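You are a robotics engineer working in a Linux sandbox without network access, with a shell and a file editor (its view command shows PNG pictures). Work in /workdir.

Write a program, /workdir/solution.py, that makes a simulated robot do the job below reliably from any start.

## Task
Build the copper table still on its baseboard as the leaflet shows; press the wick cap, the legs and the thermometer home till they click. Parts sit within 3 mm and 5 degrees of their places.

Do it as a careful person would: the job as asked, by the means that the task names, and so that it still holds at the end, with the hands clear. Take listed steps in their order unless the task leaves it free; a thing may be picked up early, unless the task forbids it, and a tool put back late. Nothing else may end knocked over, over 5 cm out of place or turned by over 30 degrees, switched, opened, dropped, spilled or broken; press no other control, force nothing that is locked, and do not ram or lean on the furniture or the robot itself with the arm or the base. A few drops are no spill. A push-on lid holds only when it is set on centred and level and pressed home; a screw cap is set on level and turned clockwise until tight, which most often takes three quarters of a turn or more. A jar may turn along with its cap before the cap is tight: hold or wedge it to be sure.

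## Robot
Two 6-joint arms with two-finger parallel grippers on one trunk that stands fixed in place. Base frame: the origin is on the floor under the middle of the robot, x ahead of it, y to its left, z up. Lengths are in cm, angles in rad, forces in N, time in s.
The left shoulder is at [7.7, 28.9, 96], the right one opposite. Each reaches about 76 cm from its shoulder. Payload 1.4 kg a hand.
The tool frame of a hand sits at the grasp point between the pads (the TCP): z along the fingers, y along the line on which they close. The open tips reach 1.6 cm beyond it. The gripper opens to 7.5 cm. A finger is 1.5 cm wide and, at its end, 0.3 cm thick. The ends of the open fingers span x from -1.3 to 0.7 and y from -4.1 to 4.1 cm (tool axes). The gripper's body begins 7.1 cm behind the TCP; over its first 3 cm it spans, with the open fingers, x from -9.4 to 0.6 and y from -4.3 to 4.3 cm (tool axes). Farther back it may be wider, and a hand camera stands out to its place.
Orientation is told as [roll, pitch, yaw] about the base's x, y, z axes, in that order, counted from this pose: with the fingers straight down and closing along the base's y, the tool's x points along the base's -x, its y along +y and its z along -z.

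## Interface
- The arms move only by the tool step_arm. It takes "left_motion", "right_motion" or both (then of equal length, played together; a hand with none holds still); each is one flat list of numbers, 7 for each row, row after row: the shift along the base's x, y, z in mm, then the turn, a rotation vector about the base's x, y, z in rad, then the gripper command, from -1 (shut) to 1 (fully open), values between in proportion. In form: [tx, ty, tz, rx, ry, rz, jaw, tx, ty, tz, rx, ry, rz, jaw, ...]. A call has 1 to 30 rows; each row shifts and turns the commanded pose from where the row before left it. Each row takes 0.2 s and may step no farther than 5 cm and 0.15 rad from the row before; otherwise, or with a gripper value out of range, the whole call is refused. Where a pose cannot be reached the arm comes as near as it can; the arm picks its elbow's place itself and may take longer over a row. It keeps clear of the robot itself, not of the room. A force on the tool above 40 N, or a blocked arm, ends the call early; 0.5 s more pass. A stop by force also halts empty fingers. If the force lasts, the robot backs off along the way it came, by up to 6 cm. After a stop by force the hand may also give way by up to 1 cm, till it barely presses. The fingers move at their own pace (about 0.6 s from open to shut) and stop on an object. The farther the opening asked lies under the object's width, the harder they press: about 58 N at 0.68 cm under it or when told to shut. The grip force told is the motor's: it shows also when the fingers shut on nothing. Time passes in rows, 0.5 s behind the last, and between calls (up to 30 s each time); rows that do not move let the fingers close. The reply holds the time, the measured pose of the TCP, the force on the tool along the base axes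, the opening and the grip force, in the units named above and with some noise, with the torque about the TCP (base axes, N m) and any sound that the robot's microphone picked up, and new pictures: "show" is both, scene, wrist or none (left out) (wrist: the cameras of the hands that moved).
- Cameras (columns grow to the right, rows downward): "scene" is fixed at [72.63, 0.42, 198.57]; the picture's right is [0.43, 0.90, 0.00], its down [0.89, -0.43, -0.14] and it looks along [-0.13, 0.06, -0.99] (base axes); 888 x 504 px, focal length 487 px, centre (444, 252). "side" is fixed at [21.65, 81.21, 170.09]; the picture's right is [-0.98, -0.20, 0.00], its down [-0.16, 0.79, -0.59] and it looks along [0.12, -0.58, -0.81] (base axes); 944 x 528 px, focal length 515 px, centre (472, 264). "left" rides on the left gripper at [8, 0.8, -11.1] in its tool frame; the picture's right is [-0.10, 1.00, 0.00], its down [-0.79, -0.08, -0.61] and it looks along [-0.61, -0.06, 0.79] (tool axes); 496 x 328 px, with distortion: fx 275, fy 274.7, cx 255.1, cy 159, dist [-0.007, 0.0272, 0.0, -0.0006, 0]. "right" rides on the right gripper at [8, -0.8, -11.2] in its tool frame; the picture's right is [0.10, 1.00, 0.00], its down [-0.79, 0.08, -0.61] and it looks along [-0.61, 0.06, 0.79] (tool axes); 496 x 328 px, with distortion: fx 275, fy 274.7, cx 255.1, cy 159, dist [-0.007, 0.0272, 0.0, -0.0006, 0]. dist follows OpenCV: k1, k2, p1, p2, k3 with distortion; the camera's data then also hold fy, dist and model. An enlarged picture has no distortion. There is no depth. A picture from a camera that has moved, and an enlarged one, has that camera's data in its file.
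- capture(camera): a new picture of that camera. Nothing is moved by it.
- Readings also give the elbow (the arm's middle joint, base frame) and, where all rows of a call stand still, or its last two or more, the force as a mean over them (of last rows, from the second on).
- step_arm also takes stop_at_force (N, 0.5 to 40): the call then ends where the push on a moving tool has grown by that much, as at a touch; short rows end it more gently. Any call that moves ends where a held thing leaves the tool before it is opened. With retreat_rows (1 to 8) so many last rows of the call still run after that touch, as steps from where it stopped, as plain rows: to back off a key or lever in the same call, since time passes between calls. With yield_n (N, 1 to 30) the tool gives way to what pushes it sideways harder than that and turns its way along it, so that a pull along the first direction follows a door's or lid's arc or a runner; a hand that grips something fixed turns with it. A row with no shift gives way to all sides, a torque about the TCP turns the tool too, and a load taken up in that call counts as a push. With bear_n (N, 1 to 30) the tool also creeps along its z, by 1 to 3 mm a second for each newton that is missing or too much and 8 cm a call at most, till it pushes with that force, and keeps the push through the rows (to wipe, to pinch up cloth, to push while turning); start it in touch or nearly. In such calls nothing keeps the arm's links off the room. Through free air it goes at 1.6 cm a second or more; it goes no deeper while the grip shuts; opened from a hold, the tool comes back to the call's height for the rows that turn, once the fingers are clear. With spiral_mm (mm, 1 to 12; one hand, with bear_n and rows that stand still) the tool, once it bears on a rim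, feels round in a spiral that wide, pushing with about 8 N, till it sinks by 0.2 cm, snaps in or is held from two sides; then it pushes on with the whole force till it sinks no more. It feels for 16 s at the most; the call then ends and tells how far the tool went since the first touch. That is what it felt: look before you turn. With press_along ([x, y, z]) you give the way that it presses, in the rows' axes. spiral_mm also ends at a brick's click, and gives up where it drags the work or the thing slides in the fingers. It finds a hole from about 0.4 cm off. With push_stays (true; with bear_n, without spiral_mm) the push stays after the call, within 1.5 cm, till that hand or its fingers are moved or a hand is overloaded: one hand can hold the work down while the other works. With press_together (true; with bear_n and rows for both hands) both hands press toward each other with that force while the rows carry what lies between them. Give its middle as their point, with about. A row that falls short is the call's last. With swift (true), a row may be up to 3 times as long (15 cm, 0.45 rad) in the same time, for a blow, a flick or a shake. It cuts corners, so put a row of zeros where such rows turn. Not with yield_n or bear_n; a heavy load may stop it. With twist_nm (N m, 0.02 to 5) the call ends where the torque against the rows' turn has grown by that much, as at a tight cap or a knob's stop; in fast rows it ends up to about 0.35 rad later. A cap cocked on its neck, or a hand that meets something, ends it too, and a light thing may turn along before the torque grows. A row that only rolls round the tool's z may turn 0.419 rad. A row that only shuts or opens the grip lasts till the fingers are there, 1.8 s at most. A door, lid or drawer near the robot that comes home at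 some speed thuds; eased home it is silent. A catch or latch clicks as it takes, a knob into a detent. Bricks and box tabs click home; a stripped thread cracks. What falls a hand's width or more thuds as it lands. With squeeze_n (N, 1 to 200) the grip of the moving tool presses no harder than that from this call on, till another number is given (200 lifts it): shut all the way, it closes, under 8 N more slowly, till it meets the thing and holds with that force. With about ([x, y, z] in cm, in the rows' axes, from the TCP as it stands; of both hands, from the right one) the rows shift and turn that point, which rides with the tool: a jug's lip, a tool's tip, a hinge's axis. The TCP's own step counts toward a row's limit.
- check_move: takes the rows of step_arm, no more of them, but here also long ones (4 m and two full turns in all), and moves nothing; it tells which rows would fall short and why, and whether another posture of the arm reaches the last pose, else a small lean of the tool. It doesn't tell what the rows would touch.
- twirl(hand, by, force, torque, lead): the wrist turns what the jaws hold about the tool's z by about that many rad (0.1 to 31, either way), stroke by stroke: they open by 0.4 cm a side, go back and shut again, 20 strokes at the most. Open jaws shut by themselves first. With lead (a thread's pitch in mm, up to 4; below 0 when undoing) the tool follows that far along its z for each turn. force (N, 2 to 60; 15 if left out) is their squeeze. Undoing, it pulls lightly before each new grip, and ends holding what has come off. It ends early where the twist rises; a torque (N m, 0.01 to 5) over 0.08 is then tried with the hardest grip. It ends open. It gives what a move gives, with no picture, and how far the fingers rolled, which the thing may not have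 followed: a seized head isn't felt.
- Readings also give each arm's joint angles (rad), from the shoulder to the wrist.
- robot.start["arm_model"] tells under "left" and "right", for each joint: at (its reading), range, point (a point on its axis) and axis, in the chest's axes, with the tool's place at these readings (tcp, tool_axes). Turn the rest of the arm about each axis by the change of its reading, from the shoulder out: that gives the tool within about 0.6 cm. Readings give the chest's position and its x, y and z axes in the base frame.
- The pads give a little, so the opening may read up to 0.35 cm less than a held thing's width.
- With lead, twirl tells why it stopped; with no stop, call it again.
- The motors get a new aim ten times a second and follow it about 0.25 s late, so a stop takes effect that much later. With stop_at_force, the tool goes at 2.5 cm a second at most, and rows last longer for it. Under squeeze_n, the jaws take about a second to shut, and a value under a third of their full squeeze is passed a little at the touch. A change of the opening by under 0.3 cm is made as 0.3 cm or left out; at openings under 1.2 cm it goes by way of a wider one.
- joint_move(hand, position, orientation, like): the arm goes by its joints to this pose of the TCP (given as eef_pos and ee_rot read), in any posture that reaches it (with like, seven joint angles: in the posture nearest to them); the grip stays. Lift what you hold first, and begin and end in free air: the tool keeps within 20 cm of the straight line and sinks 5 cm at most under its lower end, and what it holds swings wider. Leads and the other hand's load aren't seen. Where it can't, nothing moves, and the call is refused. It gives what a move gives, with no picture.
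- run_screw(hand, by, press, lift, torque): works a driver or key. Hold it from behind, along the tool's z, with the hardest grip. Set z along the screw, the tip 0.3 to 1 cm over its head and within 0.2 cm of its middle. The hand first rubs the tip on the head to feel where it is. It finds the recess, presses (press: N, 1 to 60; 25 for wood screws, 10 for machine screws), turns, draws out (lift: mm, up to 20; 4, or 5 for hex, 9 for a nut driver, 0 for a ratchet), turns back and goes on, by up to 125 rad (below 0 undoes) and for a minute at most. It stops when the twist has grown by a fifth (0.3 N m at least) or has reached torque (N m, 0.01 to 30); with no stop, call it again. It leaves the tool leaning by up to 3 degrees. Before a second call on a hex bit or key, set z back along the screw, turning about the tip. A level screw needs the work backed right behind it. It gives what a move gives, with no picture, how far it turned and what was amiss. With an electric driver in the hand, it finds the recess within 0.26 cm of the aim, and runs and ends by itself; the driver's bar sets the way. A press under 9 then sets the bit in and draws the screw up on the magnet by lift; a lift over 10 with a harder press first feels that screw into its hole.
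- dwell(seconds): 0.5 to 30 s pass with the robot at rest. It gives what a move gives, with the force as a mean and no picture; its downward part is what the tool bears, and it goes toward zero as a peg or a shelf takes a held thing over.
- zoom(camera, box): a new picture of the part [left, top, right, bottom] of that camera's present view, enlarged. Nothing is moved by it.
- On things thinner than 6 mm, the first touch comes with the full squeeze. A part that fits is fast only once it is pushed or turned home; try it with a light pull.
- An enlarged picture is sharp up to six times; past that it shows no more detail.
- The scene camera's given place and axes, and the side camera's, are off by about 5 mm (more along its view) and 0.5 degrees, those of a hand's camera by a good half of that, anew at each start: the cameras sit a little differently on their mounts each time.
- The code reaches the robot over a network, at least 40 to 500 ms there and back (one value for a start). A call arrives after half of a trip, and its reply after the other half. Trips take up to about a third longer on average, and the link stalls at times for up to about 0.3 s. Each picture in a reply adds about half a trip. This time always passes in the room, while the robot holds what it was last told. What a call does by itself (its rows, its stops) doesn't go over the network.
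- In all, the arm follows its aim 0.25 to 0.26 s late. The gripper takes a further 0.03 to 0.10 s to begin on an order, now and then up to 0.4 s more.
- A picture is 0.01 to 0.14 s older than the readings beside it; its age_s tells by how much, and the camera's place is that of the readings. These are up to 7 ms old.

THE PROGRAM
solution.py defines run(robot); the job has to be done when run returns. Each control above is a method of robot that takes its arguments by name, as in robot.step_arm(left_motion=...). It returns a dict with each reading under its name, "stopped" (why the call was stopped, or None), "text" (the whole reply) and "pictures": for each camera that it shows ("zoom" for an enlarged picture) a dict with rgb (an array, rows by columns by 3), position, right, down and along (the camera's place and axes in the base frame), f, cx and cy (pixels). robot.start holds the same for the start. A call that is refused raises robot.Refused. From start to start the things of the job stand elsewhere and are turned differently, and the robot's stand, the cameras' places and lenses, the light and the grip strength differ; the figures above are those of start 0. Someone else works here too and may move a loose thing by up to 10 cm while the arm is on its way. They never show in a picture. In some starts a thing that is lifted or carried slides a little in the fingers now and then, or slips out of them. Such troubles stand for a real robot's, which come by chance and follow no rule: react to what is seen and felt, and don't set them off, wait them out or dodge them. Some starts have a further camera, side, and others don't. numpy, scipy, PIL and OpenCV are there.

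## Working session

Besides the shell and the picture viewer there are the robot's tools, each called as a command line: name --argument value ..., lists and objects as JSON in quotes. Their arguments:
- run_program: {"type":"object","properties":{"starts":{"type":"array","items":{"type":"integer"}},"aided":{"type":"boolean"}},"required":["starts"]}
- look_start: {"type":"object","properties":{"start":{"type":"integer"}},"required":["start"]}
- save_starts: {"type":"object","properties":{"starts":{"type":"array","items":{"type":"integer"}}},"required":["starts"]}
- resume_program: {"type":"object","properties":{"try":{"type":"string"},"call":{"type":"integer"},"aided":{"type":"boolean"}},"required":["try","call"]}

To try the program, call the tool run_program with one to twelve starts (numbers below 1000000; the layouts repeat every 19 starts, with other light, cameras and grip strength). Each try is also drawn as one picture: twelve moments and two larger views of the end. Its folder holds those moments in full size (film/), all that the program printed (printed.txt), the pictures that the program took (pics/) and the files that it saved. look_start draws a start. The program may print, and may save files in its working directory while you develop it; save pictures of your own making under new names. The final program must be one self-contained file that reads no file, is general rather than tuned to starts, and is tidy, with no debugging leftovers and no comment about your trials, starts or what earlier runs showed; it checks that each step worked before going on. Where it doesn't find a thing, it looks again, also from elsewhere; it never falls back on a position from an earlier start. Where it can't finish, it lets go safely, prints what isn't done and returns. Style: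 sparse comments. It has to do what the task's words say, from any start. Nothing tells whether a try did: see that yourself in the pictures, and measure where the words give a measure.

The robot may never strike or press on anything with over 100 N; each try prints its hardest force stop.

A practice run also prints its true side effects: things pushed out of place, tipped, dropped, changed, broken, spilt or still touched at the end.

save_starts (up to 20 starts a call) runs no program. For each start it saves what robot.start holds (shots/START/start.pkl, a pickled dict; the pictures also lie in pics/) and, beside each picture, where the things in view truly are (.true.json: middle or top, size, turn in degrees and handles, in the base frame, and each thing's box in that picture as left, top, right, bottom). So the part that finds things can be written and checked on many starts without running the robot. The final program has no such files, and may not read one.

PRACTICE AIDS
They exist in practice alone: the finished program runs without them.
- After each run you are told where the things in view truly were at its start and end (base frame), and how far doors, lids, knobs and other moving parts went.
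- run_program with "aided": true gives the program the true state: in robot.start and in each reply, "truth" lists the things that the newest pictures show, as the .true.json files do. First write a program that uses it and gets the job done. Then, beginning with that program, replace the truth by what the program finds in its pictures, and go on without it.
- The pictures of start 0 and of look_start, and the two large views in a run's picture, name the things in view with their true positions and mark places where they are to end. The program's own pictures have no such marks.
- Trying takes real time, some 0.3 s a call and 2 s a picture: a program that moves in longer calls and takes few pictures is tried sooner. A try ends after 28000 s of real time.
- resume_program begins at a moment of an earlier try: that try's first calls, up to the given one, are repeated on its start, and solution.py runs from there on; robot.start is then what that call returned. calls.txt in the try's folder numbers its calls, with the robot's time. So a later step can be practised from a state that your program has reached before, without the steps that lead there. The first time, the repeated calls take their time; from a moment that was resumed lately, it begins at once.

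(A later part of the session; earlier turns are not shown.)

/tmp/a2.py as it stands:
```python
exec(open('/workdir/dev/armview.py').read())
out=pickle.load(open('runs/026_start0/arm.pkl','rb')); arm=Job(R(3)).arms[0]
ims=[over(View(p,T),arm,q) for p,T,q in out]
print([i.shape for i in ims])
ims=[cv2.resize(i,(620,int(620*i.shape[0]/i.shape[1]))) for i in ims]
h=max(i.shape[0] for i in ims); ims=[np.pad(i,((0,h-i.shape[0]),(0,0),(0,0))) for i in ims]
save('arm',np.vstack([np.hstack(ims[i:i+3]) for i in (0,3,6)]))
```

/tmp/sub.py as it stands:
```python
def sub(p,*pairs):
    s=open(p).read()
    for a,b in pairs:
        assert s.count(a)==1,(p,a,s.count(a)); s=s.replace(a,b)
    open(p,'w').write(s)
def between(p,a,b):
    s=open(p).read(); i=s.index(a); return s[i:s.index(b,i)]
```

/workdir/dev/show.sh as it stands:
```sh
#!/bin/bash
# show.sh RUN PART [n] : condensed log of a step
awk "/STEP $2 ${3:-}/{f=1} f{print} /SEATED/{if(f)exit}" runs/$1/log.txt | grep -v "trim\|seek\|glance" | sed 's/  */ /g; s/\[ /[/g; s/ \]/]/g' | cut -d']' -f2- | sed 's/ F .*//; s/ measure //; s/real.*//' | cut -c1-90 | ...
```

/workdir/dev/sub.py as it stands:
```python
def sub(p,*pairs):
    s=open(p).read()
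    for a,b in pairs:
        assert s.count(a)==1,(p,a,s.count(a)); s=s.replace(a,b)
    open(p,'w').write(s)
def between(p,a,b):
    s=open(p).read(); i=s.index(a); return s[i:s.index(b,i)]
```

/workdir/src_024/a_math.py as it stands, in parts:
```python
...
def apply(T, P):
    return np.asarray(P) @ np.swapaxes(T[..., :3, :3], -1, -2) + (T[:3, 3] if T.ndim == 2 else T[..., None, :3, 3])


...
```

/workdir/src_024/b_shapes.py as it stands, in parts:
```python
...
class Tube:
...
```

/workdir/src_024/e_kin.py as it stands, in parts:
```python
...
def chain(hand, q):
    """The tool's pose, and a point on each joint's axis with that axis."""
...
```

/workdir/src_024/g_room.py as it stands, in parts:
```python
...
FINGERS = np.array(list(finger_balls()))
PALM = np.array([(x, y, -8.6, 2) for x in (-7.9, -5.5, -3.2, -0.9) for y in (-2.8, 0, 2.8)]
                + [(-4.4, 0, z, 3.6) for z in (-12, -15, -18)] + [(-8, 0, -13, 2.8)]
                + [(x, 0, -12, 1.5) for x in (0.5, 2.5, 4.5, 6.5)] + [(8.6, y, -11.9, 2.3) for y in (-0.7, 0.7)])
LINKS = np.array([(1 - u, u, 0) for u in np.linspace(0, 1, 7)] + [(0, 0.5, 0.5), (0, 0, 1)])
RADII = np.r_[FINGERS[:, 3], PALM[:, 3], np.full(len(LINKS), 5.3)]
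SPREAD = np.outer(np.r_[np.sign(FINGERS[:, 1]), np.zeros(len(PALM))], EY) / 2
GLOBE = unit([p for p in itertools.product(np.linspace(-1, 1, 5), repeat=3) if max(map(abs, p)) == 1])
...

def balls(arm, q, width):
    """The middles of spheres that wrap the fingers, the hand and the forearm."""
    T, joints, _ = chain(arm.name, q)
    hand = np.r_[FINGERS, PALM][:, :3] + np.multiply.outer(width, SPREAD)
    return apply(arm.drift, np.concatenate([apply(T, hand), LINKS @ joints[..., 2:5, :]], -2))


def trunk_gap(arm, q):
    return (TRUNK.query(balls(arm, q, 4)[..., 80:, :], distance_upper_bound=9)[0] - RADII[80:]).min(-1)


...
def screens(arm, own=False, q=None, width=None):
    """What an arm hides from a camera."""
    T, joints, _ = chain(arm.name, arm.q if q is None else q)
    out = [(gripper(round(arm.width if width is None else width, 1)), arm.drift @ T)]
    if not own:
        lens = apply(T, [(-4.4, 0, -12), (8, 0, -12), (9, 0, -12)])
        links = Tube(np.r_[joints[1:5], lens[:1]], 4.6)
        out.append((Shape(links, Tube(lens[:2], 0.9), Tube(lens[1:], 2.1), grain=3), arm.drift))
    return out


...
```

```bash
cd /workdir; grep -h "step |" runs/02[145]_*/log.txt | cut -d'|' -f2 | cut -c1-200 | sed 's/[0-9]\+/N/g' | sort | uniq -c | sort -rn | head -20; grep -n "leant\|blocked" runs/025_start5[25]/log.txt | cut -c1-220; cat /tmp/a1.py
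```

```text
     64  left hand out of reach, approached as far as the arm can: row N (row N: the arm would meet the robot's body; short by N.N cm and N.N rad)
     64   / heard: snap
     13  heard: snap
     10   / the right forearm leant on something, up to N N
      5  stopped in row N (left hand): the held thing left the tool; the commanded pose is now the measured one / stopped in row N (left hand): the held thing left the tool; the commanded pose is now the meas
      3   / the left forearm leant on something, up to N N
      2  stopped in row N (right hand): the arm was blocked; the commanded pose is now the measured one
      2  right hand out of reach, approached as far as the arm can: row N (row N: the arm would meet the robot's body; short by N.N cm and N.N rad)
      2   / left hand out of reach, approached as far as the arm can: row N (row N: the arm is stretched; short by N.N cm and N.N rad)
      1  stopped in row N (right hand): the arm was blocked; the commanded pose is now the measured one / stopped in row N (right hand): the arm was blocked; the commanded pose is now the measured one
      1  stopped in row N (left hand): the force on the tool passed its limit at N N (the readings are from after the stop); the commanded pose is now the measured one / stopped in row N (left hand): the for
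      1  stopped in row N (left hand): the arm was blocked (forearm on something outside); the commanded pose is now the measured one / the left forearm leant on something, up to N N / stopped in row N (left
      1  left hand out of reach, approached as far as the arm can: row N (row N: the arm would meet the other arm; short by N.N cm and N.N rad)
      1   / left hand out of reach, approached as far as the arm can: row N (row N: joint N at its end (N is at the shoulder); short by N.N cm and N.N rad)
runs/025_start52/log.txt:1266:[1015 2141s]    step |  / the right forearm leant on something, up to 7 N
runs/025_start52/log.txt:1268:[1018 2145s]    step |  / the right forearm leant on something, up to 15 N
runs/025_start52/log.txt:1269:[1019 2146s]    step |  / the right forearm leant on something, up to 13 N
runs/025_start52/log.txt:1271:[1021 2148s]    step |  / the right forearm leant on something, up to 12 N
runs/025_start52/log.txt:1272:[1022 2150s]    step |  / the right forearm leant on something, up to 15 N
runs/025_start52/log.txt:1274:[1023 2152s]    step |  / the right forearm leant on something, up to 14 N
runs/025_start52/log.txt:1276:[1024 2154s]    step |  / the right forearm leant on something, up to 15 N
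runs/025_start52/log.txt:1278:[1025 2156s]    step |  / the right forearm leant on something, up to 16 N
runs/025_start52/log.txt:1279:[1026 2158s]    step |  / the right forearm leant on something, up to 16 N
runs/025_start52/log.txt:1280:[1027 2160s]    step |  / the right forearm leant on something, up to 7 N
runs/025_start52/log.txt:1360:[1081 2275s]    step | stopped in row 12 (right hand): the arm was blocked; the commanded pose is now the measured one / stopped in row 12 (right hand): the arm was blocked; the commanded po
runs/025_start52/log.txt:1361:[1081 2275s]   !! stroke the right arm was stopped: stopped in row 12 (right hand): the arm was blocked; the commanded pose is now the measured one
runs/025_start55/log.txt:849:[764 1598s]    step |  / the left forearm leant on something, up to 9 N
runs/025_start55/log.txt:850:[765 1600s]    step |  / the left forearm leant on something, up to 15 N
runs/025_start55/log.txt:852:[767 1602s]    step |  / the left forearm leant on something, up to 23 N
runs/025_start55/log.txt:853:[768 1604s]    step | stopped in row 3 (left hand): the arm was blocked (forearm on something outside); the commanded pose is now the measured one / the left forearm leant on something, up to
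runs/025_start55/log.txt:854:[768 1604s]   !! take the left arm was stopped: stopped in row 3 (left hand): the arm was blocked (forearm on something outside); the commanded pose is now the measured one
runs/025_start55/log.txt:855:[768 1604s] MISHAP the left arm was stopped: stopped in row 3 (left hand): the arm was blocked (forearm on something outside); the commanded pose is now the measured one
__name__='x'; exec(open('/workdir/dev/fake.py').read())
def near(run,state,hand,idx):
    J=from_state('runs/%s/state%d.pkl'%(run,state)); arm=[a for a in J.arms if a.name==hand][0]
    rec=[r for r in pickle.load(open('/workdir/runs/%s/rec.pkl'%run,'rb')) if r['tag']=='send']
    calls=[l for l in open('/workdir/runs/%s/calls.txt'%run) if 'step_arm' in l]
    # map sends to call numbers
    n=0; out={}
    for r in rec:
        k=(len(r['aims'])+29)//30; n+=k
        if n<=len(calls): out[int(calls[n-1].split()[0].strip(':.'))]=r
    for c in idx:
        r=out[c]; q=arm.true(r.get('raw1',r['aims'][-1])); P=balls(arm,q,4.0); T,j,_=chain(hand,q)
        print(c,r['who'],'q',q,'elbow',j[2],'wrist',j[3],'tcp',T[:3,3])
        for nm,a,b in (('fingers',0,len(FINGERS)),('palm',len(FINGERS),len(RADII)-9),('links',len(RADII)-9,len(RADII))):
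            best=sorted((float(np.min(cKDTree(apply(x.T,x.shape.cloud)).query(P[a:b])[0]-RADII[a:b])),x.kind,int(np.argmin(cKDTree(apply(x.T,x.shape.cloud)).query(P[a:b])[0]-RADII[a:b]))) for x in J.besides())[:2]
            print('    ',nm,[(round(d,1),k,i) for d,k,i in best],'table %.1f'%(P[a:b,2]-RADII[a:b]-TABLE).min())
near('025_start55',739,'left',[764,765,767]); near('025_start55',547,'left',[551,552])
```

```bash
cd /workdir; grep -c "robot's body" runs/02[145]_*/log.txt | grep -v ":0"; cp -r src src_025; cat > /tmp/e1.py <<'E'
exec(open('dev/sub.py').read())
sub('src/g_room.py',
('''LINKS = np.array([(1 - u, u, 0) for u in np.linspace(0, 1, 7)] + [(0, 0.5, 0.5), (0, 0, 1)])
RADII = np.r_[FINGERS[:, 3], PALM[:, 3], np.full(len(LINKS), 5.3)]
''','''# Spheres along the arm: between which two points of its skeleton, how far along, and their radius.
BONES = ([(0, 1, u, 4.8) for u in (0.65, 0.85, 1)] + [(2, 3, u, 4.8) for u in np.linspace(0, 1, 7)]
         + [(3, 4, 0.5, 4.6), (3, 4, 1, 4.4), (3, 5, 0.6, 3.8), (3, 5, 1, 4.6)])
LINKS = np.array([np.eye(6)[[a, b]].T @ [1 - u, u] for a, b, u, _ in BONES])
RADII = np.r_[FINGERS[:, 3], PALM[:, 3], np.array(BONES)[:, 3]]
'''),
(between('src/g_room.py','def balls','def trunk_gap'),'''def skeleton(name, q):
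    """The tool's pose; the shoulder, the elbow, the forearm's two ends, the wrist and the motor on top of it."""
    T, joints, axes = chain(name, q)
    _, shoulder, elbow, end, wrist, _ = np.moveaxis(joints, -2, 0)
    crank = elbow + 0.057 * (end - elbow) + 0.231 * np.cross(end - elbow, axes[..., 1, :])
    return T, np.stack([shoulder, elbow, crank, end, wrist, wrist + 5.4 * axes[..., 4, :]], -2)


def balls(arm, q, width):
    """The middles of spheres that wrap the fingers, the hand and the arm."""
    T, points = skeleton(arm.name, q)
    hand = np.r_[FINGERS, PALM][:, :3] + np.multiply.outer(width, SPREAD)
    return apply(arm.drift, np.concatenate([apply(T, hand), LINKS @ points], -2))


'''),
('''    T, joints, _ = chain(arm.name, arm.q if q is None else q)
''','''    T, points = skeleton(arm.name, arm.q if q is None else q)
'''),
('Tube(np.r_[joints[1:5], lens[:1]], 4.6)','Tube(np.r_[points, lens[:1]], 4.3)'))
E
python3 /tmp/e1.py; python3 /tmp/a2.py; sed -i 's/len(RADII)-9/len(RADII)-len(LINKS)/g; s/^near(.*/near("025_start55",739,"left",[764,765,767]); near("025_start52",max(c for c in [int(f.split("state")[1][:-4]) for f in glob.glob("\/workdir\/runs\/025_start52\/state*")] if c<1015),"right",[1015,1018,1026])/' /tmp/a1.py; python3 /tmp/a1.py
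```

```text
runs/021_start43/log.txt:2
runs/021_start53/log.txt:64
[(324, 496, 3), (504, 888, 3), (528, 944, 3), (324, 496, 3), (504, 888, 3), (528, 944, 3), (324, 496, 3), (504, 888, 3), (528, 944, 3)]
764 line/reach q [-0.61  1.    1.22  1.14 -0.04 -0.07] elbow [ 25.83  16.23 110.37] wrist [ 44.92   2.97 100.54] tcp [36.81  7.46 77.97]
     fingers [(2.7, 'baseboard', 125), (3.1, 'cooler', 125)] table 2.8
     palm [(1.6, 'cooler', 15), (2.0, 'coil', 15)] table 9.4
     links [(-0.5, 'cooler', 13), (0.2, 'coil', 13)] table 14.4
765 line/reach q [-0.61  1.    1.22  1.11 -0.03 -0.08] elbow [ 25.92  16.17 110.21] wrist [ 44.93   2.97 100.19] tcp [37.13  7.28 77.47]
     fingers [(2.4, 'baseboard', 125), (2.9, 'cooler', 125)] table 2.3
     palm [(1.5, 'cooler', 15), (1.7, 'coil', 15)] table 9.1
     links [(-0.8, 'cooler', 13), (0.1, 'coil', 13)] table 14.1
767 line/reach q [-0.61  1.02  1.21  1.12 -0.04 -0.08] elbow [ 26.09  16.05 109.88] wrist [45.06  2.87 99.76] tcp [37.07  7.25 77.13]
     fingers [(2.4, 'baseboard', 125), (2.9, 'cooler', 125)] table 2.0
     palm [(1.4, 'cooler', 15), (1.6, 'coil', 15)] table 8.7
     links [(-1.1, 'cooler', 13), (-0.1, 'coil', 13)] table 13.6
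1015 follow/travel q [ 0.73  0.55  2.    0.96 -0.11 -0.27] elbow [ 17.82 -19.47 118.49] wrist [ 31.69  -7.12 101.42] tcp [ 24.26 -17.79  80.85]
     fingers [(1.8, 'thermometer', 0), (3.2, 'baseboard', 124)] table 4.9
     palm [(2.5, 'cooler', 0), (2.6, 'coil', 0)] table 9.7
     links [(-0.3, 'cooler', 13), (0.6, 'coil', 13)] table 14.0
1018 line/reach q [ 0.72  0.67  2.01  0.81 -0.12 -0.27] elbow [ 19.75 -17.86 116.73] wrist [32.05 -6.98 97.59] tcp [ 25.2 -17.2  76.6]
     fingers [(0.1, 'thermometer', 7), (2.0, 'baseboard', 124)] table 0.6
     palm [(1.0, 'baseboard', 0), (1.5, 'cooler', 0)] table 5.8
     links [(-1.8, 'cooler', 13), (-1.6, 'coil', 13)] table 10.3
1026 line/reach q [ 0.68  0.64  2.    0.94 -0.12 -0.26] elbow [ 19.75 -18.89 117.24] wrist [33.09 -8.11 98.74] tcp [ 24.33 -19.29  79.  ]
     fingers [(0.3, 'thermometer', 9), (3.7, 'baseboard', 124)] table 3.0
     palm [(1.9, 'cooler', 15), (2.0, 'coil', 15)] table 7.2
     links [(-2.8, 'cooler', 13), (-2.2, 'coil', 13)] table 11.2
```

View /workdir/pics/arm.png

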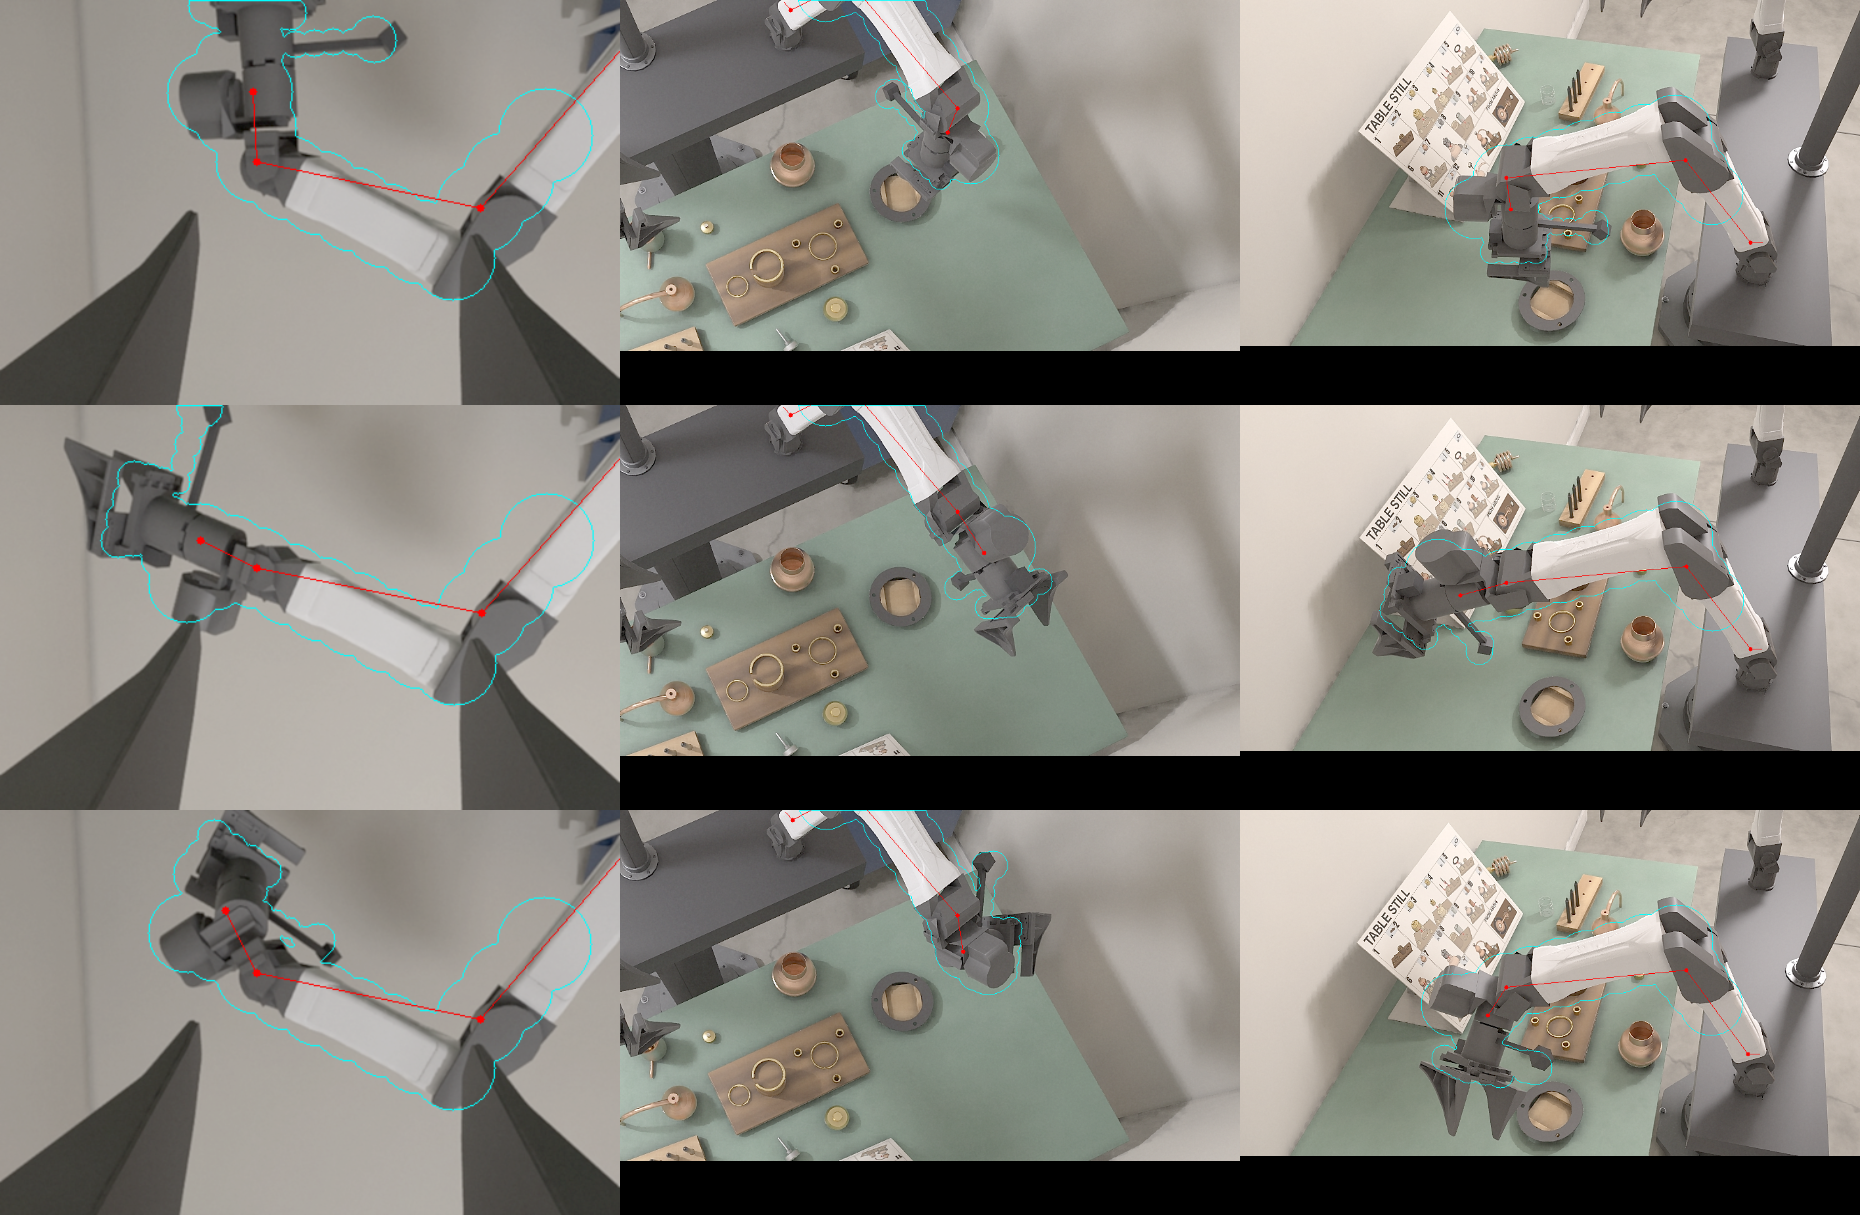

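```bash
cd /workdir; for r in 025_start48 025_start52 025_start54 025_start42; do echo == $r; dev/show.sh $r head 0 1900; done; for p in burner cap leg ring boiler sieve glass cooler coil head thermometer; do echo -n "$p: "; for f in runs/025_*/log.txt; do awk "/STEP /{f=(\$4==\"$p\")} f&&/enter /{n++} f&&/SEATED/{printf \"%d \",n; n=0}" $f; done; echo; done
```

```text
== 025_start48
 STEP head 0 ; choose head 0.66 left lean 16 z 8.7; took head w 2.13 local [0.1 0.1 1.7 -0.2 -0.4 -0.6]; step | / left hand out of reach, approached as far as the arm can: row 23 (row 23: joint ; carried head w 2.13 lean 15; post right;[-4.6 1.6 51.9 -0.3 0.7 0.1];[-0.7 -1. 38.6 0.2 0.3 -0.4];[-0.2 0.5 37. 0.6 -0.1 0.1]; lower True 1.5;[0. 1.7 18.4 0.6 0. 0.2];[-0.7 0.8 16.3 0.3 0.6 0.];[2.7 -0.4 15.5 0.3 0.2 -0.2];[0.2 -1.6 15.4 -0.2 0. 0.1];[-1.1 -0.6 14.5 0.1 0.1 0.4];[0. 1.5 14.1 0.2 -0.1 0.1]; lower False 1.41;[1.7 -0.2 13. -0.1 -0.8 -0.3]; bear 3 dev [-0.1 0. -0.7 0. 0. 0.];[1.8 -0. 12.9 -0.1 -0.7 -0.2]; bear 3 dev [0. 0. 0. 0. 0. 0.]; enter False;[1.7 0.8 46.1 0.2 -0.6 -0.8];[-0.4 0.5 38.4 0.4 1. 0.];[-0.1 -0.6 37.4 0.1 -0.1 -0.2];[-0.6 -0.5 35. 0.1 -0.1 -0.1];[-0.7 0.4 34.6 0.2 -0.1 0.4];[0.3 0.4 35. 0.1 -0.4 0.5]; lower True 1.3;[-0.4 0. 17.7 0.3 -0.1 0.3]; lower True 1.77;[-0.5 0.5 0.5 0.5 -0.1 0.7]; enter True; bear 3 dev [-0.3 -0.1 -0.6 -0.1 0. -0.1]; bear 0 dev [0.1 0.1 0.5 0. -0.1 -0.];[-0.6 0.5 0.7 0.5 0. 0.8]; pressed True; SEATED [-0.5 -0.2 0.4 -0.2 0.2 -0.3];

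== 025_start52
 STEP head 0 ; choose head 0.61 right lean 32 z 8.7; took head w 2.21 local [-0.3 0.5 -0.3 -0.4 0.2 -0.6]; carried head w 2.21 lean 32; post left;[4. -2.5 47.5 -0.3 0.2 0.2];[-0.1 0.5 39.2 0.4 0.4 -0.3]; lower True 1.72;[-1.6 -0.8 17.9 -0.3 0.8 0.2];[-0.2 -0.4 15.4 -0.4 0.6 0.1]; lower False 1.54;[1. -0.1 12.9 0.5 0.3 -0.1]; bear 3 dev [-0.1 -0.1 -0.2 -0.2 0.2 0.];[1.1 -0.1 13. 0.4 0.5 -0.1]; bear 3 dev [-0.1 -0. -0.2 -0. 0. 0.]; enter False;[2. -1. 46.5 0.1 0.5 -0.];[-0.6 1.3 41.8 0.2 -0.5 -0.3];[0.1 1.7 37.1 0. -0.6 -0.1];[-0.1 1.5 36.9 0. -0.5 -0.2];[-0.6 -0.4 33.6 -0.4 -0.5 -0.1]; lower True 1.16;[0.4 -1.8 18. -0.5 -0.4 -0.2];[-0.2 -0.2 18.4 0.2 0.2 0.]; lower False 1.84;[1.1 0.9 13. 0.4 0.2 -0.6]; bear 3 dev [-0.5 -0.2 -0.4 -0. 0.1 -0.];[0.7 0.9 12.9 0.5 0.7 -0.8]; bear 3 dev [0.3 0. 0.5 0. -0.1 -0.1]; enter False; post left;[1.1 3.4 43.4 0.6 0.2 -0.8];[-0.4 -0.1 39.9 -0.7 0.3 -0.1]; lower True 1.79;[1. -2.7 19.7 -0.6 -0.7 -0.6];[0.3 -0.3 18.3 -0.1 -0.3 -0.1]; lower True 1.83;[-0.3 0.1 0.6 -0. -0.6 -0.1]; enter True; bear 3 dev [-0.3 -0.3 -0.8 -0.1 0.1 0.]; bear 0 dev [-0.1 0.9 0.6 0.3 0. 0.1];[-0.2 0.5 0.5 -0.2 -0.9 -0.2]; pressed True; SEATED [0.8 0.5 -0.1 -0.3 -0. -0.3];

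== 025_start54
 STEP head 0 ; choose head 0.94 left lean 56 z 8.7; took head w 2.17 local [1.3 -0.7 0.1 0.1 -1.5 -0.2]; carried head w 2.17 lean 55; post right;[3.9 1.5 55. 0.5 -0.9 0.4];[-0.3 1. 39.4 0.5 -0.1 0.4];[-0.3 -0.3 39.4 0.2 -0.2 0.3]; lower True 1.74;[-1. -0.8 16.4 -0.1 0.2 0.7];[-1.5 0.8 13.4 0.5 0.4 0.];[0.2 0.5 14.1 0.3 0.3 0.1]; lower False 1.41;[4.3 -2. 12.5 0.4 -0.8 -0.3]; bear 3 dev [0. -0.5 -0.6 -0.2 0. 0.1];[4.3 -1.9 12.4 0.6 -0.8 -0.3]; bear 3 dev [-0.1 -0.3 0.1 -0.1 0. -0.1]; enter False;[6.4 -2.8 46.7 0.4 -1.2 -0.1];[-3.3 -0. 36. -0.2 0.6 0.4];[0.3 0. 36.9 -0.3 -0.3 0.2]; lower True 1.49;[0.2 0.4 18.1 -0.2 -0.2 0.1]; lower True 1.81;[0.1 -0.2 0.6 -0.2 -0.6 -0.1]; enter True; bear 3 dev [-0.1 -0.2 -0.2 -0. 0.1 -0.1]; bear 0 dev [0.4 -0.5 0.3 -0.2 -0.3 -0.1];[0.5 -0.3 0.5 -0.2 -0.7 -0.4]; pressed True; SEATED [0.3 -0.8 0.7 -0.1 -0.2 -0.4];

== 025_start42
 STEP head 0 ; choose head 0.89 right lean 48 z 8.7; took head w 2.19 local [-1.3 -0.3 -2.6 -0.4 -1.2 -1.2]; carried head w 2.19 lean 45; post left;[-1.3 -8.6 41.5 -2. 1.6 1.7];[-0.6 -0.4 39.9 0. -0.2 -0.3];[-1.2 -1. 36.2 -0.2 0. -0.3];[0.5 0.6 37.6 -0.1 -0.5 -0.4];[-0.1 0.7 31.8 -0.1 -0.1 -0.4]; lower True 0.98;[-0.3 -1.5 17.7 -1.5 -0.3 -4.3];[2.4 0.7 19.6 0.7 -0.2 -0.9];[0.5 -0.9 11.7 0. -0.1 0.];[0.4 -1.4 11.7 -0.2 -0.2 0.];[1. 0.1 15. 0.2 -0.1 0.2];[-0.6 -0.6 13.7 0.5 0.2 0.]; lower True 1.37;[0.7 0.1 0.8 0.7 0.1 -0.2]; enter True; bear 3 dev [-0.1 -0.1 -0.7 -0. 0. 0.]; bear 0 dev [0.9 0.7 1.3 0.2 -0.2 0.];[1.2 0.8 0.6 0.8 0. -0.3]; pressed True; SEATED [1.3 0.5 0.6 0.4 0. -0.3];

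burner: 1 1 1 1 1 1 1 1 
cap: 1 1 1 1 1 1 1 1 
leg: 1 1 1 1 1 1 1 1 1 9 1 1 1 1 1 1 1 2 1 1 1 1 1 1 
ring: 1 1 1 1 1 1 1 1 
boiler: 1 1 1 1 2 1 1 
sieve: 1 2 1 1 3 1 1 
glass: 1 1 1 1 1 1 
cooler: 1 1 1 1 1 
coil: 3 1 4 1 1 
head: 1 2 3 2 1 
thermometer: 1 2 1 1 
```

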